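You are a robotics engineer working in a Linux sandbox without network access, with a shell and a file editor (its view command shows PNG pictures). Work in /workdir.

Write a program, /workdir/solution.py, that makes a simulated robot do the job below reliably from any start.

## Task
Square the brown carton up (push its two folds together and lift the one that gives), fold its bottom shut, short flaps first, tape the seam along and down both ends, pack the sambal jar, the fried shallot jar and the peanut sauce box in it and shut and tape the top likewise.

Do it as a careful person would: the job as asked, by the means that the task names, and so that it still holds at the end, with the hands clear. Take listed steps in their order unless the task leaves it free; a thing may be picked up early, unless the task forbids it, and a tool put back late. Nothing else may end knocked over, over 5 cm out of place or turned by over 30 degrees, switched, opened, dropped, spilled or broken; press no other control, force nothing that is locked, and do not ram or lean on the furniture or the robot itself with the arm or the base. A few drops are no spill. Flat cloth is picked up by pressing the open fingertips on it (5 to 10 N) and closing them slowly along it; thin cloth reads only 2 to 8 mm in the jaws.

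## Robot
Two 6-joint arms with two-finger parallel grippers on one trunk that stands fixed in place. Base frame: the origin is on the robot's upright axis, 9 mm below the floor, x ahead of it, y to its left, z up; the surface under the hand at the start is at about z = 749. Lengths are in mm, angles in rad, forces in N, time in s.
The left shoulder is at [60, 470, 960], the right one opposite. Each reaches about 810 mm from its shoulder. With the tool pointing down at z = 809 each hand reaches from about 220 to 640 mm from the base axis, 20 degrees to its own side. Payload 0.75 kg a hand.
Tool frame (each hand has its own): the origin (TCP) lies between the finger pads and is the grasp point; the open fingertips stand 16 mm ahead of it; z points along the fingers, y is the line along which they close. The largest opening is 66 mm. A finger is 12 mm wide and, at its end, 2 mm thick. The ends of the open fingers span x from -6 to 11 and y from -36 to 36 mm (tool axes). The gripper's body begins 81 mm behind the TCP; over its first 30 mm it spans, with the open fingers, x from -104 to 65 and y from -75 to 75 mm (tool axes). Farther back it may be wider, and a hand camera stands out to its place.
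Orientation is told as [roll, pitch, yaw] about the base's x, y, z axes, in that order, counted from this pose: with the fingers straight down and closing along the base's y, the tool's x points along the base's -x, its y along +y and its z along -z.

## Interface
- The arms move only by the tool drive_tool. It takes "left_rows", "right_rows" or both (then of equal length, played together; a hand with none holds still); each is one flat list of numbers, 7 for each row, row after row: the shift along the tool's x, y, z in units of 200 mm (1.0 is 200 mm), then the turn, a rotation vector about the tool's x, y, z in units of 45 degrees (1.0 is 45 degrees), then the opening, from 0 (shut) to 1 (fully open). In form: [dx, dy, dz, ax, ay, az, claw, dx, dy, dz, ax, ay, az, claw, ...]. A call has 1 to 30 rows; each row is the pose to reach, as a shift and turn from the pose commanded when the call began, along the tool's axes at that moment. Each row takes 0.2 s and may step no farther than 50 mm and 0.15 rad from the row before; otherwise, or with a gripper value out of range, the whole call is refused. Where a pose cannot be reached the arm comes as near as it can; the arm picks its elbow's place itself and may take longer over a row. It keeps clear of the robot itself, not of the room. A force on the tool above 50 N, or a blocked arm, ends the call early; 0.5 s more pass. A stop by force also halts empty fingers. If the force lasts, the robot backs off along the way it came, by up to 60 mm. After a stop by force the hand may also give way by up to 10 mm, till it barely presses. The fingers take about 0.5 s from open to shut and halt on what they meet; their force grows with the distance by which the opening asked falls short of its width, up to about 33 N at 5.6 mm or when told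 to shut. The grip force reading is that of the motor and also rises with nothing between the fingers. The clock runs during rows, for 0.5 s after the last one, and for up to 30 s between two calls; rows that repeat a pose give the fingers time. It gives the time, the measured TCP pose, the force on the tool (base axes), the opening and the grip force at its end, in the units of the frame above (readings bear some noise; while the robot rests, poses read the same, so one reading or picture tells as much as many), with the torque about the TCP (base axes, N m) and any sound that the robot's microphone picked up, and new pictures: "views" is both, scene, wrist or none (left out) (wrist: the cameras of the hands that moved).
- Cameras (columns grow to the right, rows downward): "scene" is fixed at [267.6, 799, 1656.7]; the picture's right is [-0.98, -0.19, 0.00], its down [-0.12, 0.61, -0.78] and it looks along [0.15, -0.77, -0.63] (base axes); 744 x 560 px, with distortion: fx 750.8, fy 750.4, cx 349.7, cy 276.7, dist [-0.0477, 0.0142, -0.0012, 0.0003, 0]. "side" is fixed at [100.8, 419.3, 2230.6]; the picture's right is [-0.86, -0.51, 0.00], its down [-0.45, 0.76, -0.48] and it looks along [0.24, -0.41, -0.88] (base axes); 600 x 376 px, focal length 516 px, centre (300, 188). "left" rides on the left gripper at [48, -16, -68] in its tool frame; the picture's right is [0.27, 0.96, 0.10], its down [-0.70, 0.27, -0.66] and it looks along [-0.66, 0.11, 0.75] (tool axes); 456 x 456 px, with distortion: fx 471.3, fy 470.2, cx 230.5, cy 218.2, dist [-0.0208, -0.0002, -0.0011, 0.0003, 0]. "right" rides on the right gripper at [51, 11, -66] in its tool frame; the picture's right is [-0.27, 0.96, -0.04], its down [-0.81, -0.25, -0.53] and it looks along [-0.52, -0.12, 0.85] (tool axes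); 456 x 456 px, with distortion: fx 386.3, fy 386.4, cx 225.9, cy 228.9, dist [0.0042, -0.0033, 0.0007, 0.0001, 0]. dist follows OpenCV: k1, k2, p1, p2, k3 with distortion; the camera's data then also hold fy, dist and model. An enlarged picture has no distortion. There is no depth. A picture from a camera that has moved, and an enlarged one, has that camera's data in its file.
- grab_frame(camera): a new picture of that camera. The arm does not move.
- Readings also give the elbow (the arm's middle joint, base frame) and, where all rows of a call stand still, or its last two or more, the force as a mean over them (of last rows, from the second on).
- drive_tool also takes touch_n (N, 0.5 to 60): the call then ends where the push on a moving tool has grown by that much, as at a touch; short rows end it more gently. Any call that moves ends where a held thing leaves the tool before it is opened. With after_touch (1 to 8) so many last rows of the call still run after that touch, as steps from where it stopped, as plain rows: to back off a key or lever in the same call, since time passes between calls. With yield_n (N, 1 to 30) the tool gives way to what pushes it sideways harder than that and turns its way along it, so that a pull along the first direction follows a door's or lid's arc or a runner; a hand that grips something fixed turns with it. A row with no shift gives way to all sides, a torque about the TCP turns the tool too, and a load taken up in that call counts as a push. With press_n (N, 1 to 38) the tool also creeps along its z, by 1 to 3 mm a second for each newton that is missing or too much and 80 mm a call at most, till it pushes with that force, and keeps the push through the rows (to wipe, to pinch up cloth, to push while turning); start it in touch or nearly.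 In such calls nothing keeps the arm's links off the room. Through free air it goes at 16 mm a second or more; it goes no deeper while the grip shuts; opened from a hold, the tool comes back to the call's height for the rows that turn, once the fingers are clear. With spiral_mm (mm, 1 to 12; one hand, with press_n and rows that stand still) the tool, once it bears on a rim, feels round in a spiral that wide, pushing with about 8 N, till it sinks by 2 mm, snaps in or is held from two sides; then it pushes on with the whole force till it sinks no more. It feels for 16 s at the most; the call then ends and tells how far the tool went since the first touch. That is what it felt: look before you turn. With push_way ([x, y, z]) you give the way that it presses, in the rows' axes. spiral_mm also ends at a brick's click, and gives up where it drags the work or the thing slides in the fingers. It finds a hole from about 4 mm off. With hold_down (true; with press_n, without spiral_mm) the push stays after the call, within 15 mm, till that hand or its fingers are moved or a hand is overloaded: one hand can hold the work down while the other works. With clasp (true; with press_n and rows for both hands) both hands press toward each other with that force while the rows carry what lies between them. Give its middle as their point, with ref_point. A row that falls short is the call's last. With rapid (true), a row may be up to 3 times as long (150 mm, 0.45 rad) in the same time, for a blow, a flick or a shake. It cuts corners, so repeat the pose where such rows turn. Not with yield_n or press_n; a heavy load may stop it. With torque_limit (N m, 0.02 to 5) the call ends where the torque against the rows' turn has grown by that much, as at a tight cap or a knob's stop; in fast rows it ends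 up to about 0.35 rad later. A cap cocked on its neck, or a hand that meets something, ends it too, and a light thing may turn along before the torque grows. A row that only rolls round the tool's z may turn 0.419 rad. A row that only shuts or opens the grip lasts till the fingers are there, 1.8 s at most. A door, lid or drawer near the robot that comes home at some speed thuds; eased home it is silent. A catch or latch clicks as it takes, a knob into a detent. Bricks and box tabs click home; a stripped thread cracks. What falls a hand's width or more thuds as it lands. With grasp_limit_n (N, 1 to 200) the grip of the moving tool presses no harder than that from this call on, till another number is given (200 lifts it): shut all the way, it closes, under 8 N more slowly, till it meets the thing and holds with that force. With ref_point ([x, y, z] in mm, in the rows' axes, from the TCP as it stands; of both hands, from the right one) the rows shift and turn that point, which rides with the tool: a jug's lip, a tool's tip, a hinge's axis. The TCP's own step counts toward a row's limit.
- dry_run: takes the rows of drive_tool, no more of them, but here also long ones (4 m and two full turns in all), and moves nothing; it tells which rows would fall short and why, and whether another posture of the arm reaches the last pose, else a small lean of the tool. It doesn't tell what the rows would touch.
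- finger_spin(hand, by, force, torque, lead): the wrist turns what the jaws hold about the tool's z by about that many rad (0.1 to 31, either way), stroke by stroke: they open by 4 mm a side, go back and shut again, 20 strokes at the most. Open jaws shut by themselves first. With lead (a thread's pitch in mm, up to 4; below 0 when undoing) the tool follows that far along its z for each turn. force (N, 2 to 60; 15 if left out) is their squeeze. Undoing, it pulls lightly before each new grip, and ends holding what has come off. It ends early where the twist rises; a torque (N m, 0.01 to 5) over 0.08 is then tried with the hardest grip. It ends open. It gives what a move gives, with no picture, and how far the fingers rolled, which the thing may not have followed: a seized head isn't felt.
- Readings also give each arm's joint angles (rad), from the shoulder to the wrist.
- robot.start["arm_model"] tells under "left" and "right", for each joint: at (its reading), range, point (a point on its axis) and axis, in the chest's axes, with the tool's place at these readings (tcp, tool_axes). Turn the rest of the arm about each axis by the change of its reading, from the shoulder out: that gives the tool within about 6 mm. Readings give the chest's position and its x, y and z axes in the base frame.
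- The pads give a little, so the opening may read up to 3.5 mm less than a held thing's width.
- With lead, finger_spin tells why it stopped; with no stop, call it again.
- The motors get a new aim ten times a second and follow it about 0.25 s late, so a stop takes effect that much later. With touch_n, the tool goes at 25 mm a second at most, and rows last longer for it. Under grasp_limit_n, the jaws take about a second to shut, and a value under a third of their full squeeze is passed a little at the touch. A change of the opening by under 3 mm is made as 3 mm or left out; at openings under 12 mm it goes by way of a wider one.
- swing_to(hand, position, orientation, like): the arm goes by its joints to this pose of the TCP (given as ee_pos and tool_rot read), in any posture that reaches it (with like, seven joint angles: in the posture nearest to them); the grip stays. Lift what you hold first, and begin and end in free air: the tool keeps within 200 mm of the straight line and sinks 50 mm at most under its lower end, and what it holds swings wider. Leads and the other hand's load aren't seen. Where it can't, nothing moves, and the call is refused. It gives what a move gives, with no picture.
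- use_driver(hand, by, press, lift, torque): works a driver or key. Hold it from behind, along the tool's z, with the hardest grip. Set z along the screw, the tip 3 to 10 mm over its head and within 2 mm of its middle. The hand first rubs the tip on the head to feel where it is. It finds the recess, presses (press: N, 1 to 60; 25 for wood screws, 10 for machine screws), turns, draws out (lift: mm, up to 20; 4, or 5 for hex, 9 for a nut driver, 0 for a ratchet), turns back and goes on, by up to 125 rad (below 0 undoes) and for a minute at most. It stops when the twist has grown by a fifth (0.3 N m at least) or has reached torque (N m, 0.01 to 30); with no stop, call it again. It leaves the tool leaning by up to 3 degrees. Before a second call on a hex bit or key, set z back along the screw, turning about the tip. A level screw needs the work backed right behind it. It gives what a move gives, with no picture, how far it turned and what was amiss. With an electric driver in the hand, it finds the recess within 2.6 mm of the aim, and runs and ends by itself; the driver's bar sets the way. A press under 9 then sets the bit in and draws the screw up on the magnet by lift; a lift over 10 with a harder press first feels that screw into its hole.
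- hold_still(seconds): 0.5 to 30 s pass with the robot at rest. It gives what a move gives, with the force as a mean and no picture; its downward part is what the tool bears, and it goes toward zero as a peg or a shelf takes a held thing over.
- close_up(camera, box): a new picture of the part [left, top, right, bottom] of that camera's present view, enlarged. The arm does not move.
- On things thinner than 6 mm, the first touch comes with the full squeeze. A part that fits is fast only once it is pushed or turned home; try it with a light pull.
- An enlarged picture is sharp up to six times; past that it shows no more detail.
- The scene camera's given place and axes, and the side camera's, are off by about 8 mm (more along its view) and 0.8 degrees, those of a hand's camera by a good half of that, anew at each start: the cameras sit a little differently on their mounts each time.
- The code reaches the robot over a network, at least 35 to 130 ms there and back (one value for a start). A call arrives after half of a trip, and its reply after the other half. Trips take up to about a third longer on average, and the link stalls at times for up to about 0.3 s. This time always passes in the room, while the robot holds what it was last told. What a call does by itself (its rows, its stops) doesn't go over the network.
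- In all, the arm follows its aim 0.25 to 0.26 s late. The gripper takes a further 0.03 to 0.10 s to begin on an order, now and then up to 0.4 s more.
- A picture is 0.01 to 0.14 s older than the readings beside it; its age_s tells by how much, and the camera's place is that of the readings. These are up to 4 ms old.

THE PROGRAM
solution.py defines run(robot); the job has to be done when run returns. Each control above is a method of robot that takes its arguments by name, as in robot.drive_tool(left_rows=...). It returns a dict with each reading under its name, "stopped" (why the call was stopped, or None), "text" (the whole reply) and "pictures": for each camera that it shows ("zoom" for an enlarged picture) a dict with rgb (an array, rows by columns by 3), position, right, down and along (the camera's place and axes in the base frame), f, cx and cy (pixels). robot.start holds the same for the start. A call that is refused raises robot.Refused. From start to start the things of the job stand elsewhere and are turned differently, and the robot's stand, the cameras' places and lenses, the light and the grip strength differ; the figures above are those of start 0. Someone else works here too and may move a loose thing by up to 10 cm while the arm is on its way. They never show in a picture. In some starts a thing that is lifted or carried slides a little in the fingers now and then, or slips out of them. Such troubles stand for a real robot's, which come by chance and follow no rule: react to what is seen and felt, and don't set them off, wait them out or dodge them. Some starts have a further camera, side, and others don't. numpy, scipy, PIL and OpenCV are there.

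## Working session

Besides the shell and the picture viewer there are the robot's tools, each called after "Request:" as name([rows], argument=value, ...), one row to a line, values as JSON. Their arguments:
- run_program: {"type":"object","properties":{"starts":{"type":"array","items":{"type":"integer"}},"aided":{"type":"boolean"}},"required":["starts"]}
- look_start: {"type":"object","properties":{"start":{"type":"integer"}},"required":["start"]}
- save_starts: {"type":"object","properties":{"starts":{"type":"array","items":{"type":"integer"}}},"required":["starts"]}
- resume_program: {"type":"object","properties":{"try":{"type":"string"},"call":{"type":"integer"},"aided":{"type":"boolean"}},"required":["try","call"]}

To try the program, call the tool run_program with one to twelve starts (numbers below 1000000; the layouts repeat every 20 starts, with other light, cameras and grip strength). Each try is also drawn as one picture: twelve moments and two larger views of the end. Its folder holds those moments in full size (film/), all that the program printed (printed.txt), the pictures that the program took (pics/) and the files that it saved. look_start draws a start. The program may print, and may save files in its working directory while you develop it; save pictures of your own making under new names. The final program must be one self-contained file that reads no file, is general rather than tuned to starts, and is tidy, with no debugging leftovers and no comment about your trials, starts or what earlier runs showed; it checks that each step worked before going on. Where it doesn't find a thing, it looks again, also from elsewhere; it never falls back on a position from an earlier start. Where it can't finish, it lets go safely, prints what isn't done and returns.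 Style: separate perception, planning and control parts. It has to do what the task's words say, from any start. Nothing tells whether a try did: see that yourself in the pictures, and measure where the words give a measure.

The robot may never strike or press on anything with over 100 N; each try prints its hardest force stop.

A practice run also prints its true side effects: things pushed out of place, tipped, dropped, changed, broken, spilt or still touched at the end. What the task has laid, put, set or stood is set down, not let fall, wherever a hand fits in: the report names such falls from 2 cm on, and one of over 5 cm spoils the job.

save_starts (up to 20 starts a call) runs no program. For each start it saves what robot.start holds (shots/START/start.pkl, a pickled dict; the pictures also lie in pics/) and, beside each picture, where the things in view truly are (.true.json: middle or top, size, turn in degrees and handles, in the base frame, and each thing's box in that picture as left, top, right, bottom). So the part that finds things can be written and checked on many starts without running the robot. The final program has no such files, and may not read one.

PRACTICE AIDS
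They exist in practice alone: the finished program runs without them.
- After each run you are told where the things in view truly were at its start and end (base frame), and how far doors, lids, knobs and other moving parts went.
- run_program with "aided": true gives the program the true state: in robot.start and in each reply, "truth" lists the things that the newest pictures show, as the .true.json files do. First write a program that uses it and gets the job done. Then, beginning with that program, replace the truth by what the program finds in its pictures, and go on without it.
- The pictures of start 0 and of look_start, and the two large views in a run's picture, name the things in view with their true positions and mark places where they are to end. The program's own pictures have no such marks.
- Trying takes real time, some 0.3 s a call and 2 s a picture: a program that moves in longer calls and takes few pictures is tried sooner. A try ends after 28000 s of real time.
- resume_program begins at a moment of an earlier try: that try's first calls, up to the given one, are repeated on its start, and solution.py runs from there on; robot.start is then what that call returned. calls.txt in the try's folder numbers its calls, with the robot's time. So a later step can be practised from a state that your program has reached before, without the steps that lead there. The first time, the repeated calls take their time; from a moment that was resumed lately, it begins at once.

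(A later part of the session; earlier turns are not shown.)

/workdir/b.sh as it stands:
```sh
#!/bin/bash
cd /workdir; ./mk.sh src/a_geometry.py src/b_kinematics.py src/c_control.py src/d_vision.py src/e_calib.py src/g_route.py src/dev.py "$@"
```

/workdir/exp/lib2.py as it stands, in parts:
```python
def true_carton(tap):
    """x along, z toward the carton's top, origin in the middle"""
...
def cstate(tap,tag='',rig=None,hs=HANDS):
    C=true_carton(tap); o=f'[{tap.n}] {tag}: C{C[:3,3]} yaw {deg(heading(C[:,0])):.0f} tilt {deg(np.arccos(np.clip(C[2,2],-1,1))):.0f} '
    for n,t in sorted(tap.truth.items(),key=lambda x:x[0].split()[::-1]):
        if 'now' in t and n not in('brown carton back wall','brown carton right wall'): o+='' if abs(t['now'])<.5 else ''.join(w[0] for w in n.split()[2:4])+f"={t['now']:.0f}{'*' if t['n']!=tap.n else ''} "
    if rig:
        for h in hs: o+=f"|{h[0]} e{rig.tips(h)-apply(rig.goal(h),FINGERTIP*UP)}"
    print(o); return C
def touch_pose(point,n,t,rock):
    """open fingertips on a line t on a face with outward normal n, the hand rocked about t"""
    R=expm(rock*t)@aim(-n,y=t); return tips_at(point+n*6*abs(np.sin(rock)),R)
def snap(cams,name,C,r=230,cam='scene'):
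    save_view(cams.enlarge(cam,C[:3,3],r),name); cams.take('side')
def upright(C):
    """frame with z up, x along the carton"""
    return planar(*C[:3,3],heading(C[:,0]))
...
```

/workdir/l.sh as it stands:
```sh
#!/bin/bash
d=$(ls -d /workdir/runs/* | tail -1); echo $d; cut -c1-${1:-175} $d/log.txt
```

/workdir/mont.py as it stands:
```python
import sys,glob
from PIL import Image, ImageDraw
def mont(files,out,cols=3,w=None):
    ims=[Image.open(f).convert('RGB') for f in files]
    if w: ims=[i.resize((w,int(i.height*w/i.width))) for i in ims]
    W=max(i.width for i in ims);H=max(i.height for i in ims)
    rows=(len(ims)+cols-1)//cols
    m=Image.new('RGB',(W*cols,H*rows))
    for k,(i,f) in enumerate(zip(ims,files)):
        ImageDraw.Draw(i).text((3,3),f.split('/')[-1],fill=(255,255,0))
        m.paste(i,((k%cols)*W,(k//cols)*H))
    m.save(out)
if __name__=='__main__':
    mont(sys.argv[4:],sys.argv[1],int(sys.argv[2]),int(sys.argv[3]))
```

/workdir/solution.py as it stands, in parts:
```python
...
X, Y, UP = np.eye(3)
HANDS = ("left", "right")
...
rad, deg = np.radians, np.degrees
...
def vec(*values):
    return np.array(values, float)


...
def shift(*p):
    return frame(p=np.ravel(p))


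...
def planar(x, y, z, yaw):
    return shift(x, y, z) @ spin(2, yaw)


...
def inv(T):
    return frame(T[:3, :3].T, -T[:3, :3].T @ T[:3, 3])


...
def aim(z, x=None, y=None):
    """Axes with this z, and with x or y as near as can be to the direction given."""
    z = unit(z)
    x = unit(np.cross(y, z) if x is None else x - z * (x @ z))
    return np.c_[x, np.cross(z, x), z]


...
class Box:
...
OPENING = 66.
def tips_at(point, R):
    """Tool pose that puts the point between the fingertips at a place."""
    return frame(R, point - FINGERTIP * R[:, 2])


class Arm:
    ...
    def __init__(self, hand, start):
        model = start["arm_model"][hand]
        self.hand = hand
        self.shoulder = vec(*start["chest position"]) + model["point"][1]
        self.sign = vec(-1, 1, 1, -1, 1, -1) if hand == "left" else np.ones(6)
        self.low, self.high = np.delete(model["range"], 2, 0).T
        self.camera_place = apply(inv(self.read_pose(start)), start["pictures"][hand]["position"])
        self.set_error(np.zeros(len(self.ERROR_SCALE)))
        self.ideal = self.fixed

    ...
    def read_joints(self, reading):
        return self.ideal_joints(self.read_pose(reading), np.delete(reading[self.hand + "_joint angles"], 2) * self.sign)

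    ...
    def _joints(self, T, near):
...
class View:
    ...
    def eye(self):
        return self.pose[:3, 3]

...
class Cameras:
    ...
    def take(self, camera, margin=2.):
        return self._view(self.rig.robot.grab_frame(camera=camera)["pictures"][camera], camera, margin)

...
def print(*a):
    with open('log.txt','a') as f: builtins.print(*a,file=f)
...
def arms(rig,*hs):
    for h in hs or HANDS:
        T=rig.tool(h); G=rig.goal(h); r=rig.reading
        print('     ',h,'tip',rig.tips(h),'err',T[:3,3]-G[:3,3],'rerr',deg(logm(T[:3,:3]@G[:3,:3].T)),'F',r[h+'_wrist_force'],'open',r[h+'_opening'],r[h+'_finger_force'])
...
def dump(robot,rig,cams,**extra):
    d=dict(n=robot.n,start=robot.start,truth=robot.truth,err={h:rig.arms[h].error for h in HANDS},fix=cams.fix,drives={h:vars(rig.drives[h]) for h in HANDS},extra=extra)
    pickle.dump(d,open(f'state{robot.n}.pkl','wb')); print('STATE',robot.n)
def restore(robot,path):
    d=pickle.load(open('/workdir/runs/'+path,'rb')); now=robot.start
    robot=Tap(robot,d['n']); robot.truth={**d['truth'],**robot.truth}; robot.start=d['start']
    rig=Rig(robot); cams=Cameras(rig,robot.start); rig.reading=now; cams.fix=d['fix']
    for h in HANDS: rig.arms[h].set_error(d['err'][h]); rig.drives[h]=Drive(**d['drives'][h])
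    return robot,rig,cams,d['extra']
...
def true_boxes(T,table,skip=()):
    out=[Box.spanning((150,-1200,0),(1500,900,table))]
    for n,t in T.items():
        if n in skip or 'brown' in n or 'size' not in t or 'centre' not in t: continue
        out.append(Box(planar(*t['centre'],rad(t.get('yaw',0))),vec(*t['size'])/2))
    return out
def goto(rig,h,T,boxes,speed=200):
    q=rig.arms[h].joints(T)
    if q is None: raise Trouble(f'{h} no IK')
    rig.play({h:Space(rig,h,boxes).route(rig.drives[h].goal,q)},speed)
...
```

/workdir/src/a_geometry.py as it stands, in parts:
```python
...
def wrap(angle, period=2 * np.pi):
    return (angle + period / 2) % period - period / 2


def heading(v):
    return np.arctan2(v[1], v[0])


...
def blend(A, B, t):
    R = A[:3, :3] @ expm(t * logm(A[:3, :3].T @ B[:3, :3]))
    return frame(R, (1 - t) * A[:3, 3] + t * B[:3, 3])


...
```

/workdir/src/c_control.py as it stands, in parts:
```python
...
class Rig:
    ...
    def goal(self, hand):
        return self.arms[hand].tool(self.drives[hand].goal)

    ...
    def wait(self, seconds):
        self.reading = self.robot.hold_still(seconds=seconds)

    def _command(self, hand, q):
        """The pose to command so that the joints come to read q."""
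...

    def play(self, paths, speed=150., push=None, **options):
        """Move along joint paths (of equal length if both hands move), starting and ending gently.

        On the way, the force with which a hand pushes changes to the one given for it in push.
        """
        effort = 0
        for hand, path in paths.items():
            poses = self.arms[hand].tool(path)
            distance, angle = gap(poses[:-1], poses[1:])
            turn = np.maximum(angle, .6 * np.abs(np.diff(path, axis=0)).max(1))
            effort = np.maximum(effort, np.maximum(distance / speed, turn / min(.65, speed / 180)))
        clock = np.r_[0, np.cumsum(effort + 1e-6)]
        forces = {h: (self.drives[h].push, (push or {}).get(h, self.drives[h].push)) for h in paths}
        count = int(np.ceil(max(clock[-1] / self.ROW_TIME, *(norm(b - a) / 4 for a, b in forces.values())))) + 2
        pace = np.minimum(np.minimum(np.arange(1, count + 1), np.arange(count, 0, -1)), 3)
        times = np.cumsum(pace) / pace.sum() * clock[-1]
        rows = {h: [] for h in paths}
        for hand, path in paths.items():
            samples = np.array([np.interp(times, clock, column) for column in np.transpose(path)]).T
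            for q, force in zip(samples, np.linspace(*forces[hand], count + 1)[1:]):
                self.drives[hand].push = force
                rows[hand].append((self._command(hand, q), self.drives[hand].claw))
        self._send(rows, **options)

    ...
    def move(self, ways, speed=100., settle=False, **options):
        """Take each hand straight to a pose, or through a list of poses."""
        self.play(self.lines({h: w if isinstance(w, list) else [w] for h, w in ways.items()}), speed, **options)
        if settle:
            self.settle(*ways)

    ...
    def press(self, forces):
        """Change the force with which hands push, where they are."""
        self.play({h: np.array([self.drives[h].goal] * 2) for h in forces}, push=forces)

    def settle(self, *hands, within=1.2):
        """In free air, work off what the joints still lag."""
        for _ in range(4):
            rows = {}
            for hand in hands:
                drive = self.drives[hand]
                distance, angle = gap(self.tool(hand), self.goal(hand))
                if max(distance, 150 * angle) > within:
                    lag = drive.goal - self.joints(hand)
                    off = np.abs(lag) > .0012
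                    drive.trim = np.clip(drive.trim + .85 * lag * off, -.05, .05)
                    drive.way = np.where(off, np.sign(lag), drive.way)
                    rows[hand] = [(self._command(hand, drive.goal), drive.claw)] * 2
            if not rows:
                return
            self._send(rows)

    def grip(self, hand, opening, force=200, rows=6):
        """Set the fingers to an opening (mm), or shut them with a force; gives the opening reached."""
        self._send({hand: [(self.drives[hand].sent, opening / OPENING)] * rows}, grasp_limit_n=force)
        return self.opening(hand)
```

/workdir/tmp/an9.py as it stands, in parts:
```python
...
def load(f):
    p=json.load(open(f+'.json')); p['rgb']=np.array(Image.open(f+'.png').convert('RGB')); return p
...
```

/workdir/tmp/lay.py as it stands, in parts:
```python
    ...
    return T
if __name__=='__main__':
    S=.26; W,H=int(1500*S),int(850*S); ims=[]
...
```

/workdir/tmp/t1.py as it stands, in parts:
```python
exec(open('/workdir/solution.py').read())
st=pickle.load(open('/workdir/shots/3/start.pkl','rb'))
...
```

Request:
resume_program(try="030_start11", call=152, aided=true)

```text
start 11: the program ran to its end; ended at 628 s after 15 calls; force stops 0; side effects: none; picture: runs/031_start11/film.png
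truly, at the start (base frame, mm): brown carton middle [401.0, -71.0, 749.0], turned -68.0 degrees; sambal jar middle [391.0, 219.0, 785.0], turned -80.0 degrees; brown carton inside top [362.0, -87.0, 821.0], turned -68.0 degrees; fried shallot jar middle [372.0, 146.0, 785.0], turned -81.0 degrees; peanut sauce box middle [507.0, 186.0, 768.0], turned 49.0 degrees; brown carton left bottom flap middle [316.0, -73.0, 756.0], turned to 0.0 degrees (shut 90.0, open 0.0); brown carton front bottom flap middle [324.0, -102.0, 749.0], turned to 0.0 degrees (shut 90.0, open 0.0); brown carton left top flap middle [464.0, -13.0, 756.0], turned to 0.0 degrees (shut 90.0, open 0.0); brown carton left wall middle [390.0, -43.0, 756.0], turned to 2.0 degrees (shut 90.0, open 0.0); brown carton back bottom flap middle [376.0, -232.0, 758.0], turned to 0.0 degrees (shut 90.0, open 0.0); brown carton front top flap middle [479.0, -40.0, 749.0], turned to 0.0 degrees (shut 90.0, open 0.0); brown carton back wall middle [453.0, -201.0, 758.0], turned to 178.0 degrees (shut 90.0, open 0.0); brown carton back top flap middle [531.0, -170.0, 758.0], turned to 0.0 degrees (shut 90.0, open 0.0)
truly, at the end (base frame, mm): brown carton middle [340.0, 6.0, 867.0], turned -83.0 degrees; sambal jar middle [386.0, 420.0, 785.0], turned -80.0 degrees; brown carton inside top [411.0, 15.0, 909.0], turned -83.0 degrees; fried shallot jar middle [310.0, 422.0, 785.0], turned -81.0 degrees; peanut sauce box middle [470.0, 403.0, 768.0], turned 0.0 degrees; brown carton right bottom flap middle [422.0, -54.0, 913.0], turned to 85.9 degrees (shut 90.0, open 0.0); brown carton left bottom flap middle [402.0, 77.0, 913.0], turned to 86.5 degrees (shut 90.0, open 0.0); brown carton left wall middle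 [399.0, 113.0, 867.0], turned to 87.2 degrees (shut 90.0, open 0.0); brown carton right wall middle [425.0, -89.0, 867.0], turned to 87.2 degrees (shut 90.0, open 0.0); brown carton back bottom flap middle [483.0, 17.0, 950.0], turned to 0.0 degrees (shut 90.0, open 0.0); brown carton front bottom flap middle [340.0, 6.0, 950.0], turned to 0.2 degrees (shut 90.0, open 0.0); brown carton back wall middle [483.0, 17.0, 867.0], turned to 92.8 degrees (shut 90.0, open 0.0); brown carton left top flap middle [399.0, 113.0, 787.0], turned to -0.0 degrees (shut 90.0, open 0.0); brown carton right top flap middle [425.0, -89.0, 787.0], turned to 0.0 degrees (shut 90.0, open 0.0); brown carton back top flap middle [483.0, 17.0, 783.0], turned to 0.3 degrees (shut 90.0, open 0.0); brown carton front top flap middle [341.0, 6.0, 783.0], turned to 0.8 degrees (shut 90.0, open 0.0)
truly, parts that move: brown carton left bottom flap turns from 90 (shut) to 0 (open) degrees: 0 at the start, 0 to 142.8 on the way, 86.5 at the end; brown carton front bottom flap turns from 90 (shut) to 0 (open) degrees: 0 at the start, 0 to 0.3 on the way, 0.2 at the end; brown carton left top flap turns from 90 (shut) to 0 (open) degrees: 0 at the start, 0 to 0 on the way, -0 at the end; brown carton left wall turns from 90 (shut) to 0 (open) degrees: 2 at the start, 2 to 90.6 on the way, 87.2 at the end; brown carton back bottom flap turns from 90 (shut) to 0 (open) degrees: 0 at the start, 0 to 0 on the way, 0 at the end; brown carton front top flap turns from 90 (shut) to 0 (open) degrees: 0 at the start, -0.4 to 1.9 on the way, 0.8 at the end; brown carton back wall turns from 90 (shut) to 0 (open) degrees: 178 at the start, 89.4 to 178 on the way, 92.8 at the end; brown carton back top flap turns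 from 90 (shut) to 0 (open) degrees: 0 at the start, -0.8 to 1.7 on the way, 0.3 at the end
```

```bash
cd /workdir && ./l.sh | tail -22
```

```text
/workdir/runs/031_start11
[153] start: C[415.2  12.5 866.7] yaw -83 tilt 180 lb=84 rb=66 bt=1 lw=87 
[155] crease: C[414.8  12.3 866.7] yaw -83 tilt 180 lb=84 rb=68 bt=1 ft=1 lw=87 |l e[-0.9 -0.6 -2.5]|r e[ 0.6 -0.5 -1.4]
[157] off: C[412.6  12.  866.7] yaw -83 tilt 180 lb=83 rb=66 bt=-1 ft=2 lw=87 
[159] at 6: C[413.2  11.8 866.7] yaw -83 tilt 180 lb=140 rb=138 ft=1 lw=87 |l e[ 0.9  3.8 -0.5]|r e[ 1.5 -3.8 -0.7]
[162]    off: C[412.   11.3 866.7] yaw -83 tilt 180 lb=85 rb=84 ft=1 lw=87 
STATE 162
[164] at 12: C[412.2  12.  866.7] yaw -83 tilt 180 lb=143 rb=142 ft=1 lw=87 |l e[-0.7  6.2 -1.3]|r e[ 2.8 -6.6 -1.5]
[167]    off: C[411.8  11.8 866.7] yaw -84 tilt 180 lb=86 rb=86 ft=1 lw=87 
STATE 167
```

```bash
cd /workdir
python3 - <<'EOF'
import re
s=open('src/c_control.py').read()
s=s.replace('''    def play(self, paths, speed=150., push=None, **options):''','''    def play(self, paths, speed=150., push=None, opening=None, **options):''')
s=s.replace('''        On the way, the force with which a hand pushes changes to the one given for it in push.
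''','''        On the way, the force with which a hand pushes changes to the one given for it in push,
        and the fingers go to the opening, if one is given.
''')
s=s.replace('''            for q, force in zip(samples, np.linspace(*forces[hand], count + 1)[1:]):
                self.drives[hand].push = force
                rows[hand].append((self._command(hand, q), self.drives[hand].claw))
''','''            drive = self.drives[hand]
            claws = np.interp(times, clock[[0, -1]], (drive.claw, drive.claw if opening is None else opening / OPENING))
            for q, drive.push, claw in zip(samples, np.linspace(*forces[hand], count + 1)[1:], claws):
                rows[hand].append((self._command(hand, q), claw))
''')
open('src/c_control.py','w').write(s)
EOF
cat >> exp/lib2.py <<'EOF'
SIDE={'left':-1,'right':1}
def straddle(U,s,f,P,roll,opening,pitch):
    """lower fingertip at P=(u,w,z over long hinge); s end, f long flap"""
    p,r=rad(pitch),rad(roll); z=vec(-s*np.cos(p),0,-np.sin(p))
    d=np.cos(r)*f*Y+np.sin(r)*vec(-s*np.sin(p),0,np.cos(p))
    return U@tips_at(vec(s*P[0],f*P[1],48+P[2])+d*(opening/2+1),aim(z,y=-s*f*-d))
def short_arc(a,r):
    a=rad(a); return 100-r*np.sin(a)+5*np.cos(a),36,-3.8+r*np.cos(a)+5*np.sin(a)
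def fold(robot,rig,cams,U,f,first,boxes,pic=False):
    u,w=U[:3,0],U[:3,1]
    def go(tag,keys,push,speed=40):
        rig.move({h:[straddle(U,SIDE[h],f,*k) for k in keys] for h in HANDS},speed,opening=keys[-1][2],push={h:-SIDE[h]*push[0]*u-f*push[1]*w-push[2]*UP for h in HANDS})
        cstate(robot,tag,rig,['right'])
        if pic and tag in pic: snap(cams,'f_'+tag,shift(0,0,50)@U,150,'side')
    if first:
        for h in HANDS:
            rig.grip(h,66); goto(rig,h,straddle(U,SIDE[h],f,(135,36,40),25,66,30),boxes)
        rig.settle(*HANDS)
        go('touch',[(short_arc(0,42),25,66,30)],(0,0,0))
        go('s45',[(short_arc(a,r),25,66,30) for a,r in((15,42),(30,42),(45,40))],(2,0,1.5))
        go('s95',[(short_arc(a,r),25,66,32) for a,r in((60,36),(75,30),(95,24))],(0,0,6))
    else:
        go('over',[((135,36,40),25,66,32)],(0,0,0),80); rig.settle(*HANDS)
        go('in',[((78,36,12),25,66,32)],(0,0,0)); go('s95',[(short_arc(95,24),25,66,32)],(0,0,6))
    go('l0',[((78,36,-1),52,66,30)],(0,0,6))
    go('l30',[((78,36,-1),76,50,30)],(0,0,7))
    go('l50',[((78,36,-1),93,39,30)],(0,0,8))
    go('out',[((109,36,3),95,60,60)],(0,0,3))
    go('flat',[((110,33,-29),95,60,60)],(0,0,4)); rig.wait(10)
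    go('off',[((112,33,25),95,60,60),((165,20,35),80,60,45)],(0,0,0),60)
EOF
cat > exp/e22.py <<'EOF'
def run(robot):
    robot,rig,cams,x=restore(robot,'024_start11/state117.pkl'); table=x['blank'][2,3]; cams.take('side')
    C=cstate(robot,'start'); U=upright(C)
    boxes=true_boxes(robot.truth,table)+[Box(C,vec(104,74,120))]
    fold(robot,rig,cams,U,1,True,boxes,('s95','l50','flat')); dump(robot,rig,cams,**x)
    U=upright(true_carton(robot))
    fold(robot,rig,cams,U,-1,False,boxes,('off',)); dump(robot,rig,cams,**x)
EOF
cat > tmp/mock.py <<'EOF'
"""offline dry run of solution.py with a perfect robot: python3 tmp/mock.py"""
import sys,re,pickle,os,numpy as np
from scipy.spatial.transform import Rotation
src=open('/workdir/solution.py').read(); os.makedirs('/tmp/mock',exist_ok=True); os.chdir('/tmp/mock')
g={'__name__':'__main__'}; exec(compile(src,'solution.py','exec'),g)
d=pickle.load(open('/workdir/runs/'+re.findall(r"restore\(robot,'(.*?)'",src)[-1],'rb'))
Rig=g['Rig']; Rig.joints=lambda s,h: s.drives[h].goal if hasattr(s,'drives') else s.arms[h].read_joints(s.reading)
Rig.opening=lambda s,h: s.drives[h].claw*66 if hasattr(s,'drives') else 66.
class R:
    Refused=KeyError
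    def __init__(s): s.start=dict(d['start'],stopped=None,text='',truth=list(d['truth'].values())); s.start['pictures']=dict(s.start['pictures'],zoom=s.start['pictures']['scene'])
    def __getattr__(s,n): return lambda **k: s.start
last=[]; g['print']=lambda *a: last.append(a); g['dump']=lambda *a,**k:0; g['snap']=lambda *a,**k:0
try: g['run'](R()); print('mock ok')
except Exception as e:
    import traceback; print('MOCK FAIL',repr(e),str(last[-1:])[:80]); print([(f.lineno,src.split('\n')[f.lineno-1].strip()[:110]) for f in traceback.extract_tb(e.__traceback__)[1:3]])
EOF
./b.sh exp/lib1.py exp/lib2.py exp/e22.py; python3 tmp/mock.py; python3 - <<'EOF'
g={'__name__':'__main__'}; exec(open('/workdir/solution.py').read(),g)
import numpy as np
for s in (1,-1):
  for f in (1,-1): print(s,f,g['straddle'](np.eye(4),s,f,(78,36,0),25,66,30)[:3,0].round(2))
EOF
```

```text
MOCK FAIL Trouble('a way of the left hand is out of its reach') [('[138] l50: C[413.    6.3 866.7] yaw -82 tilt 180 lw=91 |r e[0. 0. 0.]',)]
[(1163, "fold(robot,rig,cams,U,-1,False,boxes,('off',)); dump(robot,rig,cams,**x)"), (1154, "go('out',[((109,36,3),95,60,60)],(0,0,3))")]
1 1 [-0.5 -0.4  0.8]
1 -1 [-0.5  0.4  0.8]
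-1 1 [ 0.5 -0.4  0.8]
-1 -1 [0.5 0.4 0.8]
```

```bash
cd /workdir && sed -i 's/y=-s\*f\*-d/y=-s*f*d/' exp/lib2.py && ./b.sh exp/lib1.py exp/lib2.py exp/e22.py; python3 tmp/mock.py
```

```text
MOCK FAIL Trouble('a way of the left hand is out of its reach') [('[126] l0: C[413.    6.3 866.7] yaw -82 tilt 180 lw=91 |r e[0. 0. 0.]',)]
[(1161, "fold(robot,rig,cams,U,1,True,boxes,('s95','l50','flat')); dump(robot,rig,cams,**x)"), (1152, "go('l30',[((78,36,-1),76,50,30)],(0,0,7))")]
```

```bash
cd /workdir && cat > tmp/off.py <<'EOF'
import pickle,os,numpy as np
os.makedirs('/tmp/mock',exist_ok=True); _p=print
exec(open('/workdir/solution.py').read()); print=_p
def load(path):
    d=pickle.load(open('/workdir/runs/'+path,'rb'))
    class R: start=d['start']; Refused=KeyError
    return restore(R(),path)
EOF
python3 - <<'EOF'
exec(open('/workdir/tmp/off.py').read())
robot,rig,cams,x=load('024_start11/state117.pkl'); U=upright(true_carton(robot)) if 0 else planar(413,6,866.7,rad(-82))
for h in HANDS:
  a=rig.arms[h]; print(h,deg(a.low),deg(a.high),deg(a.error[:6]))
  for f in (1,-1):
    for k in (((135,36,40),25,66,30),((78,36,-1),52,66,30),((78,36,-1),93,39,30),((110,33,-29),95,60,60)):
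        T=straddle(U,SIDE[h],f,*k); q=a._joints(inv(a.fixed[0])@T,None); print('  ',f,None if q is None else deg(q).round())
EOF
```

```text
left [-175. -104.    2. -175. -105. -175.] [175.  70. 178. 175. 126. 175.] [ 0.4 -0.  -0.2 -1.4  0.7  0.9]
   1 [-21.  16. 104. -74.  52. 133.]
   1 [-29.  24.  99. -79.  45. 160.]
   1 [ -31.   21.  105.  -83.   43. -155.]
   1 [-37.  23.  91. -28.  47. 156.]
   -1 [-34.  -1. 129. -86.  40.  90.]
   -1 [-41.  11. 120. -95.  35.  68.]
   -1 [-38.  14. 117. -93.  37.  27.]
   -1 [-43.  16. 102. -28.  41. -38.]
right [-175. -104.    2. -175. -105. -175.] [175.  70. 178. 175. 126. 175.] [-0.3  0.3  0.3  1.2 -0.8 -2.7]
   1 [  21.   33.   77.   65.   69. -127.]
   1 [  28.   37.   76.   67.   62. -154.]
   1 [ 28.  34.  84.  70.  60. 161.]
   1 [  35.   34.   73.   30.   62. -170.]
   -1 [ 25.  12. 113.  72.  61. -90.]
   -1 [ 34.  20. 107.  77.  53. -63.]
   -1 [ 32.  23. 102.  76.  55. -21.]
   -1 [39. 24. 90. 32. 54. 20.]
```

```bash
cd /workdir && sed -i 's/y=-s\*f\*d/y=s*d/' exp/lib2.py && ./b.sh exp/lib1.py exp/lib2.py exp/e22.py; python3 tmp/mock.py
```

```text
mock ok
```

Request:
resume_program(try="024_start11", call=117, aided=true)

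```text
start 11: the program crashed; ended at 318 s after 25 calls; force stops 0; side effects: carton left bottom is still touched; carton back bottom is still touched; carton right bottom is still touched; picture: runs/032_start11/film.png
truly, at the start (base frame, mm): brown carton middle [401.0, -71.0, 749.0], turned -68.0 degrees; sambal jar middle [391.0, 219.0, 785.0], turned -80.0 degrees; brown carton inside top [362.0, -87.0, 821.0], turned -68.0 degrees; fried shallot jar middle [372.0, 146.0, 785.0], turned -81.0 degrees; peanut sauce box middle [507.0, 186.0, 768.0], turned 49.0 degrees; brown carton left bottom flap middle [316.0, -73.0, 756.0], turned to 0.0 degrees (shut 90.0, open 0.0); brown carton front bottom flap middle [324.0, -102.0, 749.0], turned to 0.0 degrees (shut 90.0, open 0.0); brown carton left top flap middle [464.0, -13.0, 756.0], turned to 0.0 degrees (shut 90.0, open 0.0); brown carton left wall middle [390.0, -43.0, 756.0], turned to 2.0 degrees (shut 90.0, open 0.0); brown carton back bottom flap middle [376.0, -232.0, 758.0], turned to 0.0 degrees (shut 90.0, open 0.0); brown carton front top flap middle [479.0, -40.0, 749.0], turned to 0.0 degrees (shut 90.0, open 0.0); brown carton back wall middle [453.0, -201.0, 758.0], turned to 178.0 degrees (shut 90.0, open 0.0); brown carton back top flap middle [531.0, -170.0, 758.0], turned to 0.0 degrees (shut 90.0, open 0.0)
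truly, at the end (base frame, mm): brown carton middle [268.0, -6.0, 932.0], turned -81.0 degrees; sambal jar middle [386.0, 420.0, 785.0], turned -80.0 degrees; brown carton inside top [342.0, 6.0, 968.0], turned -81.0 degrees; fried shallot jar middle [310.0, 422.0, 785.0], turned -81.0 degrees; peanut sauce box middle [470.0, 403.0, 768.0], turned 0.0 degrees; brown carton left bottom flap middle [332.0, 75.0, 958.0], turned to 109.9 degrees (shut 90.0, open 0.0); brown carton right bottom flap middle [351.0, -60.0, 959.0], turned to 109.4 degrees (shut 90.0, open 0.0); brown carton back bottom flap middle [391.0, 18.0, 996.0], turned to 43.6 degrees (shut 90.0, open 0.0); brown carton left wall middle [323.0, 108.0, 925.0], turned to 91.4 degrees (shut 90.0, open 0.0); brown carton right wall middle [355.0, -93.0, 927.0], turned to 91.4 degrees (shut 90.0, open 0.0); brown carton back wall middle [409.0, 20.0, 920.0], turned to 88.6 degrees (shut 90.0, open 0.0); brown carton front bottom flap middle [275.0, -4.0, 1015.0], turned to 0.2 degrees (shut 90.0, open 0.0); brown carton left top flap middle [317.0, 106.0, 846.0], turned to -0.0 degrees (shut 90.0, open 0.0); brown carton right top flap middle [348.0, -95.0, 847.0], turned to 0.0 degrees (shut 90.0, open 0.0); brown carton back top flap middle [402.0, 19.0, 837.0], turned to 1.2 degrees (shut 90.0, open 0.0); brown carton front top flap middle [263.0, -7.0, 848.0], turned to 1.0 degrees (shut 90.0, open 0.0)
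truly, parts that move: brown carton left bottom flap turns from 90 (shut) to 0 (open) degrees: 0 at the start, 0 to 121.6 on the way, 109.9 at the end; brown carton front bottom flap turns from 90 (shut) to 0 (open) degrees: 0 at the start, 0 to 0.3 on the way, 0.2 at the end; brown carton left top flap turns from 90 (shut) to 0 (open) degrees: 0 at the start, 0 to 0 on the way, -0 at the end; brown carton left wall turns from 90 (shut) to 0 (open) degrees: 2 at the start, 2 to 92 on the way, 91.4 at the end; brown carton back bottom flap turns from 90 (shut) to 0 (open) degrees: 0 at the start, 0 to 52.1 on the way, 43.6 at the end; brown carton front top flap turns from 90 (shut) to 0 (open) degrees: 0 at the start, -4.7 to 5.1 on the way, 1 at the end; brown carton back wall turns from 90 (shut) to 0 (open) degrees: 178 at the start, 87.9 to 178 on the way, 88.6 at the end; brown carton back top flap turns from 90 (shut) to 0 (open) degrees: 0 at the start, -4.4 to 3.4 on the way, 1.2 at the end
Traceback (most recent call last):
  File "solution.py", line 1161, in run
    fold(robot,rig,cams,U,1,True,boxes,('s95','l50','flat')); dump(robot,rig,cams,**x)
    ~~~~^^^^^^^^^^^^^^^^^^^^^^^^^^^^^^^^^^^^^^^^^^^^^^^^^^^^
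  File "solution.py", line 1156, in fold
    go('off',[((112,33,25),95,60,60),((165,20,35),80,60,45)],(0,0,0),60)
    ~~^^^^^^^^^^^^^^^^^^^^^^^^^^^^^^^^^^^^^^^^^^^^^^^^^^^^^^^^^^^^^^^^^^
  File "solution.py", line 1138, in go
    rig.move({h:[straddle(U,SIDE[h],f,*k) for k in keys] for h in HANDS},speed,opening=keys[-1][2],push={h:-SIDE[h]*push[0]*u-f*push[1]*w-push[2]*UP for h in HANDS})
    ~~~~~~~~^^^^^^^^^^^^^^^^^^^^^^^^^^^^^^^^^^^^^^^^^^^^^^^^^^^^^^^^^^^^^^^^^^^^^^^^^^^^^^^^^^^^^^^^^^^^^^^^^^^^^^^^^^^^^^^^^^^^^^^^^^^^^^^^^^^^^^^^^^^^^^^^^^^^^^^^^
  File "solution.py", line 467, in move
    self.play(self.lines({h: w if isinstance(w, list) else [w] for h, w in ways.items()}), speed, **options)
    ~~~~~~~~~^^^^^^^^^^^^^^^^^^^^^^^^^^^^^^^^^^^^^^^^^^^^^^^^^^^^^^^^^^^^^^^^^^^^^^^^^^^^^^^^^^^^^^^^^^^^^^^
  File "solution.py", line 450, in play
    self._send(rows, **options)
    ~~~~~~~~~~^^^^^^^^^^^^^^^^^
  File "solution.py", line 410, in _send
    raise Stopped(self.reading["stopped"] or short[0])
<run_path>.Stopped: stopped in row 12 (right hand): the arm was blocked (hand on something outside); the commanded pose is now the measured one
```

```bash
cd /workdir && ./l.sh | tail -22; python3 mont.py tmp/m.png 2 560 runs/032*/f_*.png 2>/dev/null
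```

```text
/workdir/runs/032_start11
[118] start: C[413.    6.3 866.7] yaw -82 tilt 180 lw=91 
[127] touch: C[413.    6.3 866.7] yaw -82 tilt 180 lb=1 rb=1 lw=91 |r e[ 1.3 -2.5 -0.7]
[128] s45: C[413.    6.3 866.7] yaw -82 tilt 180 lb=35 rb=31 lw=91 |r e[ 8.6 -8.8  0.3]
[129] s95: C[409.6   5.8 866.7] yaw -82 tilt 180 lb=85 rb=87 bt=-3 ft=2 lw=91 |r e[1.8 1.6 2. ]
[132] l0: C[410.    5.8 866.7] yaw -82 tilt 180 bb=3 lb=84 rb=84 bt=-2 ft=2 lw=91 |r e[-0.6  2.   2.7]
[133] l30: C[395.6   5.  866.3] yaw -83 tilt 180 bb=18 lb=80 rb=82 bt=-4 ft=5 lw=90 |r e[-0.1  2.7  3.5]
[134] l50: C[399.    5.  870.1] yaw -82 tilt 177 bb=26 lb=81 rb=84 bt=-2 ft=-5 lw=89 |r e[ 4.6  4.9 12. ]
[137] out: C[386.5   5.  900. ] yaw -82 tilt 176 bb=51 lb=121 rb=118 bt=-1 ft=1 lw=91 |r e[-8.9 31.9 18.4]
[138] flat: C[383.8   5.4 872.7] yaw -82 tilt 176 bb=52 lb=122 rb=118 bt=2 ft=1 lw=92 |r e[-9.9 33.7 23.5]
  !! 142 ['stopped in row 12 (right hand): the arm was blocked (hand on something outside); the commanded pose is now the measured one']
```

View /workdir/tmp/m.png

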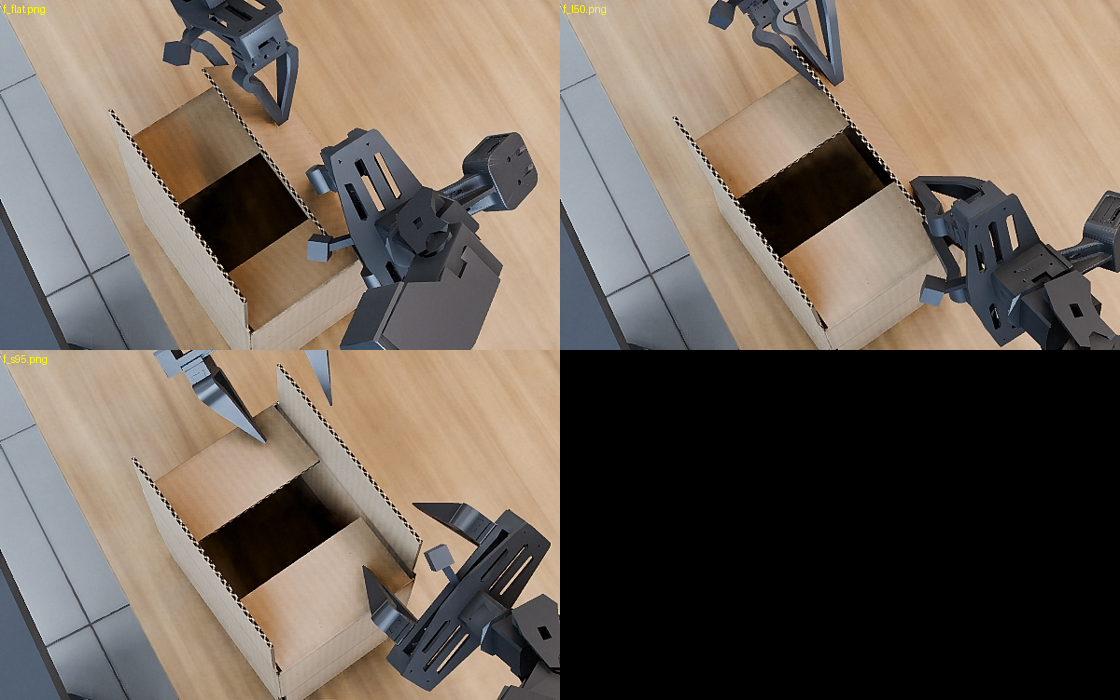

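```bash
cd /workdir && python3 - <<'EOF'
s=open('exp/lib2.py').read()
i=s.index("    if first:")
s=s[:i]+'''    if first:
        for h in HANDS:
            rig.grip(h,66); goto(rig,h,straddle(U,SIDE[h],f,(135,28,40),12,66,30),boxes)
        rig.settle(*HANDS)
        go('touch',[(short_arc(0,45),12,66,30)],(0,0,0))
        go('s20',[(short_arc(a,r),12,66,30) for a,r in((20,45),)],(3.5,0,1))
        go('s50',[(short_arc(a,r),12,66,30) for a,r in((35,43),(50,40))],(3,0,3.5))
        go('s100',[(short_arc(a,r),12,66,32) for a,r in((65,36),(80,30),(100,26))],(-1,0,9))
    else:
        go('over',[((135,28,40),12,66,32)],(0,0,0),80); rig.settle(*HANDS)
        go('in',[((76,28,12),12,66,32)],(0,0,0)); go('s100',[(short_arc(100,26),12,66,32)],(0,0,9))
    go('l0',[((74,28,-4),43,66,32)],(0,0,10))
    go('l30',[((74,28,-4),66,56,32)],(0,0,11))
    go('l50',[((74,28,-4),78,42,32)],(0,0,11))
    go('ease',[((78,28,2),80,36,36)],(0,0,4))
    go('out',[((110,28,3),82,58,63)],(0,0,3))
    go('flat',[((111,24,-24),82,58,63)],(0,0,4)); rig.wait(10)
    go('off',[((113,28,30),82,58,63),((165,20,40),80,58,45)],(0,0,0),60)
'''
s=s.replace("5*np.cos(a),36,","5*np.cos(a),28,")
open('exp/lib2.py','w').write(s)
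EOF
sed -i "s/('s95','l50','flat')/('l50','out','flat')/" exp/e22.py; ./b.sh exp/lib1.py exp/lib2.py exp/e22.py; python3 tmp/mock.py
```

```text
mock ok
```

Request:
resume_program(try="024_start11", call=117, aided=true)

```text
start 11: the program ran to its end; ended at 359 s after 38 calls; force stops 0; side effects: none; picture: runs/033_start11/film.png
truly, at the start (base frame, mm): brown carton middle [401.0, -71.0, 749.0], turned -68.0 degrees; sambal jar middle [391.0, 219.0, 785.0], turned -80.0 degrees; brown carton inside top [362.0, -87.0, 821.0], turned -68.0 degrees; fried shallot jar middle [372.0, 146.0, 785.0], turned -81.0 degrees; peanut sauce box middle [507.0, 186.0, 768.0], turned 49.0 degrees; brown carton left bottom flap middle [316.0, -73.0, 756.0], turned to 0.0 degrees (shut 90.0, open 0.0); brown carton front bottom flap middle [324.0, -102.0, 749.0], turned to 0.0 degrees (shut 90.0, open 0.0); brown carton left top flap middle [464.0, -13.0, 756.0], turned to 0.0 degrees (shut 90.0, open 0.0); brown carton left wall middle [390.0, -43.0, 756.0], turned to 2.0 degrees (shut 90.0, open 0.0); brown carton back bottom flap middle [376.0, -232.0, 758.0], turned to 0.0 degrees (shut 90.0, open 0.0); brown carton front top flap middle [479.0, -40.0, 749.0], turned to 0.0 degrees (shut 90.0, open 0.0); brown carton back wall middle [453.0, -201.0, 758.0], turned to 178.0 degrees (shut 90.0, open 0.0); brown carton back top flap middle [531.0, -170.0, 758.0], turned to 0.0 degrees (shut 90.0, open 0.0)
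truly, at the end (base frame, mm): brown carton middle [334.0, -5.0, 867.0], turned -82.0 degrees; sambal jar middle [386.0, 420.0, 785.0], turned -80.0 degrees; brown carton inside top [405.0, 5.0, 909.0], turned -82.0 degrees; fried shallot jar middle [310.0, 422.0, 785.0], turned -81.0 degrees; peanut sauce box middle [470.0, 403.0, 768.0], turned 0.0 degrees; brown carton right bottom flap middle [415.0, -61.0, 915.0], turned to 82.6 degrees (shut 90.0, open 0.0); brown carton left bottom flap middle [396.0, 71.0, 915.0], turned to 83.3 degrees (shut 90.0, open 0.0); brown carton right wall middle [420.0, -96.0, 867.0], turned to 89.7 degrees (shut 90.0, open 0.0); brown carton left wall middle [391.0, 106.0, 867.0], turned to 89.7 degrees (shut 90.0, open 0.0); brown carton front bottom flap middle [349.0, -3.0, 947.0], turned to 25.2 degrees (shut 90.0, open 0.0); brown carton back bottom flap middle [463.0, 13.0, 948.0], turned to 21.6 degrees (shut 90.0, open 0.0); brown carton right top flap middle [419.0, -96.0, 787.0], turned to 0.0 degrees (shut 90.0, open 0.0); brown carton left top flap middle [391.0, 106.0, 787.0], turned to -0.0 degrees (shut 90.0, open 0.0); brown carton back wall middle [476.0, 15.0, 867.0], turned to 90.3 degrees (shut 90.0, open 0.0); brown carton front top flap middle [333.0, -5.0, 783.0], turned to -1.2 degrees (shut 90.0, open 0.0); brown carton back top flap middle [475.0, 15.0, 783.0], turned to 1.7 degrees (shut 90.0, open 0.0)
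truly, parts that move: brown carton left bottom flap turns from 90 (shut) to 0 (open) degrees: 0 at the start, 0 to 108.1 on the way, 83.3 at the end; brown carton front bottom flap turns from 90 (shut) to 0 (open) degrees: 0 at the start, 0 to 55.3 on the way, 25.2 at the end; brown carton left top flap turns from 90 (shut) to 0 (open) degrees: 0 at the start, 0 to 0 on the way, -0 at the end; brown carton left wall turns from 90 (shut) to 0 (open) degrees: 2 at the start, 2 to 91.5 on the way, 89.7 at the end; brown carton back bottom flap turns from 90 (shut) to 0 (open) degrees: 0 at the start, 0 to 51.7 on the way, 21.6 at the end; brown carton front top flap turns from 90 (shut) to 0 (open) degrees: 0 at the start, -1.7 to 5.1 on the way, -1.2 at the end; brown carton back wall turns from 90 (shut) to 0 (open) degrees: 178 at the start, 88.5 to 178 on the way, 90.3 at the end; brown carton back top flap turns from 90 (shut) to 0 (open) degrees: 0 at the start, -4.6 to 2.3 on the way, 1.7 at the end
```

```bash
cd /workdir && ./l.sh | tail -26; python3 mont.py tmp/m.png 2 500 runs/033*/f_*.png 2>/dev/null
```

```text
/workdir/runs/033_start11
[118] start: C[413.    6.3 866.7] yaw -82 tilt 180 lw=91 
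[124] touch: C[413.    6.  866.7] yaw -82 tilt 180 lb=2 rb=1 lw=90 |r e[ 2.7 -2.6 -0. ]
[125] s20: C[413.    6.  866.7] yaw -82 tilt 180 lb=19 rb=22 lw=90 |r e[-1.5  1.7  0.8]
[126] s50: C[413.    6.  866.7] yaw -82 tilt 180 lb=44 rb=48 lw=90 |r e[-1.3  3.1  3.5]
[127] s100: C[412.6   5.8 866.7] yaw -82 tilt 180 lb=99 rb=99 lw=90 |r e[ 2.1 -1.6 -1.7]
[128] l0: C[413.3   6.  866.7] yaw -82 tilt 180 bb=5 lb=95 rb=95 ft=-1 lw=90 |r e[ 0.7 -1.   1.5]
[129] l30: C[407.9   5.  866.7] yaw -83 tilt 180 bb=31 lb=95 rb=93 bt=-2 ft=2 lw=91 |r e[-1.3  1.2  1.1]
[130] l50: C[405.2   5.  866.3] yaw -83 tilt 180 bb=52 lb=96 rb=96 bt=-4 ft=4 lw=92 |r e[-3.   3.5 -1.6]
[133] ease: C[402.1   5.3 866.6] yaw -83 tilt 180 bb=51 lb=88 rb=86 bt=-3 ft=4 lw=91 |r e[-2.8  3.4 -0.8]
[134] out: C[378.2   1.5 866.7] yaw -82 tilt 180 bb=24 lb=84 rb=82 bt=-2 ft=2 lw=90 |r e[ 0.2 -1.9 -5.5]
[137] flat: C[365.   -0.2 866.7] yaw -82 tilt 180 bb=23 lb=83 rb=81 bt=-1 ft=2 lw=90 |r e[ 1.3 -1.8 -3.8]
[141] off: C[363.8  -0.5 866.7] yaw -82 tilt 180 bb=22 lb=83 rb=81 bt=-1 ft=2 lw=90 |r e[ 0.  -0.5  0.2]
STATE 141
[142] over: C[363.8  -0.5 866.7] yaw -82 tilt 180 bb=22 lb=83 rb=81 bt=-1 ft=2 lw=90 |r e[1.1 0.5 0.6]
[144] in: C[363.8  -0.5 866.7] yaw -82 tilt 180 bb=22 lb=83 rb=81 bt=-1 ft=2 lw=90 |r e[-0.9 -1.3 -1.6]
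[145] s100: C[365.1  -0.2 866.7] yaw -82 tilt 180 bb=22 lb=108 rb=108 lw=90 |r e[ 4.6 -1.1  1.4]
[146] l0: C[359.4  -1.2 866.3] yaw -82 tilt 180 bb=22 fb=10 lb=100 rb=101 bt=-5 ft=5 lw=90 |r e[ 4.1 -0.5  2.5]
[147] l30: C[359.2  -1.  866.3] yaw -82 tilt 180 bb=22 fb=37 lb=98 rb=98 bt=-4 ft=5 lw=90 |r e[2.3 1.4 2. ]
[148] l50: C[359.   -1.  866.4] yaw -82 tilt 180 bb=22 fb=55 lb=99 rb=98 bt=-4 ft=5 lw=90 |r e[-1.2  2.1 -0.5]
[149] ease: C[362.1  -1.  866.7] yaw -82 tilt 180 bb=22 fb=54 lb=87 rb=87 ft=2 lw=90 |r e[-2.5  1.6 -0.2]
[150] out: C[389.1   2.  866.7] yaw -82 tilt 180 bb=22 fb=28 lb=84 rb=83 bt=2 lw=90 |r e[-1.9 -1.2 -4. ]
[151] flat: C[405.1   4.5 866.7] yaw -81 tilt 180 bb=22 fb=26 lb=84 rb=83 bt=2 ft=-2 lw=90 |r e[-0.9 -1.5 -2.5]
[153] off: C[405.1   5.  866.7] yaw -82 tilt 180 bb=22 fb=25 lb=83 rb=83 bt=2 ft=-1 lw=90 |r e[ 0.6  1.  -0.8]
STATE 155
```

```bash
cd /workdir && python3 - <<'EOF'
s=open('exp/lib2.py').read()
i=s.index("    go('ease'")
s=s[:i]+'''    go('l75',[((86,26,-1),85,18,32)],(0,0,11)); rig.wait(10)
    go('open',[((86,26,0),70,60,32)],(0,0,8))
    go('off',[((110,26,8),70,60,32),((160,20,25),60,66,32)],(0,0,0),60)
def yaw_to(robot,rig,cams,table,D,f=8,lift=15):
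    C=true_carton(robot); U=upright(C); u=U[:3,0]; boxes=true_boxes(robot.truth,table)+[Box(C,vec(104,74,120))]
    def pose(h,U,off=0):
        s=SIDE[h]; rock=.5*wrap(heading(U[:,0])+np.pi/2)+rad(5); return U@touch_pose(s*(103.6+off)*X,s*X,s*UP,-s*rock*s)
    for h in HANDS:
        rig.grip(h,50); goto(rig,h,pose(h,U,35),boxes)
    rig.settle(*HANDS); rig.move({h:pose(h,U) for h in HANDS},40)
    rig.press({h:-f*SIDE[h]*u for h in HANDS}); up=shift(0,0,lift)
    for t in np.linspace(0,1,3):
        M=up@blend(U,D,t); rig.move({h:pose(h,M) for h in HANDS},60,push={h:-f*SIDE[h]*M[:3,0] for h in HANDS}); cstate(robot,'yaw',rig)
    rig.move({h:pose(h,D) for h in HANDS},40)
    rig.press({h:0*u for h in HANDS}); rig.move({h:rig.goal(h)@shift(0,0,-40) for h in HANDS},60); cstate(robot,'off',rig)
'''
open('exp/lib2.py','w').write(s)
EOF
cat > exp/e22.py <<'EOF'
def run(robot):
    robot,rig,cams,x=restore(robot,'024_start11/state117.pkl'); table=x['blank'][2,3]; cams.take('side')
    C=cstate(robot,'start'); U=upright(C)
    boxes=true_boxes(robot.truth,table)+[Box(C,vec(104,74,120))]
    fold(robot,rig,cams,U,1,True,boxes,('l75',))
    U=upright(true_carton(robot))
    fold(robot,rig,cams,U,-1,False,boxes,('off',)); dump(robot,rig,cams,**x)
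    D=planar(410,-20,U[2,3],rad(-45)); yaw_to(robot,rig,cams,table,D); dump(robot,rig,cams,**x)
EOF
./b.sh exp/lib1.py exp/lib2.py exp/e22.py; python3 tmp/mock.py;  python3 - <<'EOF'
exec(open('/workdir/tmp/off.py').read())
U=planar(410,-20,866,rad(-45))
for s in (1,-1): T=U@touch_pose(s*103.6*X,s*X,s*UP,-s*rad(27.5)*s); print(s,deg(heading(T[:,2])),deg(heading(-T[:,0])))
EOF
```

```text
MOCK FAIL Trouble('a way of the left hand is out of its reach') [('[150] yaw: C[413.    6.3 866.7] yaw -82 tilt 180 lw=91 |l e[0. 0. 0.]|r e[0. 
[(1177, 'D=planar(410,-20,U[2,3],rad(-45)); yaw_to(robot,rig,cams,table,D); dump(robot,rig,cams,**x)'), (1167, 'M=up@blend(U,D,t); rig.move({h:pose(h,M) for h in HANDS},60,push={h:-f*SIDE[h]*M[:3,0] for h in HANDS}); cstat')]
1 107.5 17.500000000000007
-1 -17.5 72.5
```

```bash
cd /workdir && sed -i 's/-s\*rock\*s)/-s*rock)/' exp/lib2.py && ./b.sh exp/lib1.py exp/lib2.py exp/e22.py; python3 tmp/mock.py
```

```text
mock ok
```

Request:
resume_program(try="024_start11", call=117, aided=true)

```text
start 11: the program ran to its end; ended at 372 s after 42 calls; force stops 0; side effects: none; picture: runs/034_start11/film.png
truly, at the start (base frame, mm): brown carton middle [401.0, -71.0, 749.0], turned -68.0 degrees; sambal jar middle [391.0, 219.0, 785.0], turned -80.0 degrees; brown carton inside top [362.0, -87.0, 821.0], turned -68.0 degrees; fried shallot jar middle [372.0, 146.0, 785.0], turned -81.0 degrees; peanut sauce box middle [507.0, 186.0, 768.0], turned 49.0 degrees; brown carton left bottom flap middle [316.0, -73.0, 756.0], turned to 0.0 degrees (shut 90.0, open 0.0); brown carton front bottom flap middle [324.0, -102.0, 749.0], turned to 0.0 degrees (shut 90.0, open 0.0); brown carton left top flap middle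 [464.0, -13.0, 756.0], turned to 0.0 degrees (shut 90.0, open 0.0); brown carton left wall middle [390.0, -43.0, 756.0], turned to 2.0 degrees (shut 90.0, open 0.0); brown carton back bottom flap middle [376.0, -232.0, 758.0], turned to 0.0 degrees (shut 90.0, open 0.0); brown carton front top flap middle [479.0, -40.0, 749.0], turned to 0.0 degrees (shut 90.0, open 0.0); brown carton back wall middle [453.0, -201.0, 758.0], turned to 178.0 degrees (shut 90.0, open 0.0); brown carton back top flap middle [531.0, -170.0, 758.0], turned to 0.0 degrees (shut 90.0, open 0.0)
truly, at the end (base frame, mm): brown carton middle [358.0, -68.0, 867.0], turned -45.0 degrees; sambal jar middle [386.0, 420.0, 785.0], turned -80.0 degrees; fried shallot jar middle [310.0, 422.0, 785.0], turned -81.0 degrees; peanut sauce box middle [470.0, 403.0, 768.0], turned 0.0 degrees; brown carton left wall middle [337.0, 55.0, 867.0], turned to 89.8 degrees (shut 90.0, open 0.0); brown carton right wall middle [481.0, -89.0, 867.0], turned to 89.8 degrees (shut 90.0, open 0.0); brown carton left top flap middle [337.0, 55.0, 787.0], turned to -0.0 degrees (shut 90.0, open 0.0); brown carton right top flap middle [481.0, -89.0, 787.0], turned to 0.0 degrees (shut 90.0, open 0.0); brown carton left bottom flap middle [362.0, 29.0, 914.0], turned to 85.3 degrees (shut 90.0, open 0.0); brown carton right bottom flap middle [456.0, -64.0, 914.0], turned to 85.1 degrees (shut 90.0, open 0.0); brown carton back wall middle [460.0, 33.0, 867.0], turned to 90.2 degrees (shut 90.0, open 0.0); brown carton back bottom flap middle [446.0, 20.0, 945.0], turned to 33.1 degrees (shut 90.0, open 0.0); brown carton front bottom flap middle [373.0, -53.0, 943.0], turned to 37.1 degrees (shut 90.0, open 0.0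); brown carton back top flap middle [459.0, 33.0, 783.0], turned to 1.2 degrees (shut 90.0, open 0.0); brown carton front top flap middle [358.0, -68.0, 783.0], turned to -0.0 degrees (shut 90.0, open 0.0); carton leaflet middle [848.0, -139.0, 880.0], turned -102.0 degrees
truly, parts that move: brown carton left bottom flap turns from 90 (shut) to 0 (open) degrees: 0 at the start, 0 to 108.4 on the way, 85.3 at the end; brown carton front bottom flap turns from 90 (shut) to 0 (open) degrees: 0 at the start, 0 to 71.2 on the way, 37.1 at the end; brown carton left top flap turns from 90 (shut) to 0 (open) degrees: 0 at the start, 0 to 0 on the way, -0 at the end; brown carton left wall turns from 90 (shut) to 0 (open) degrees: 2 at the start, 2 to 92.4 on the way, 89.8 at the end; brown carton back bottom flap turns from 90 (shut) to 0 (open) degrees: 0 at the start, 0 to 67.3 on the way, 33.1 at the end; brown carton front top flap turns from 90 (shut) to 0 (open) degrees: 0 at the start, -0.6 to 7.6 on the way, -0 at the end; brown carton back wall turns from 90 (shut) to 0 (open) degrees: 178 at the start, 87.6 to 178 on the way, 90.2 at the end; brown carton back top flap turns from 90 (shut) to 0 (open) degrees: 0 at the start, -4.9 to 4.7 on the way, 1.2 at the end
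```

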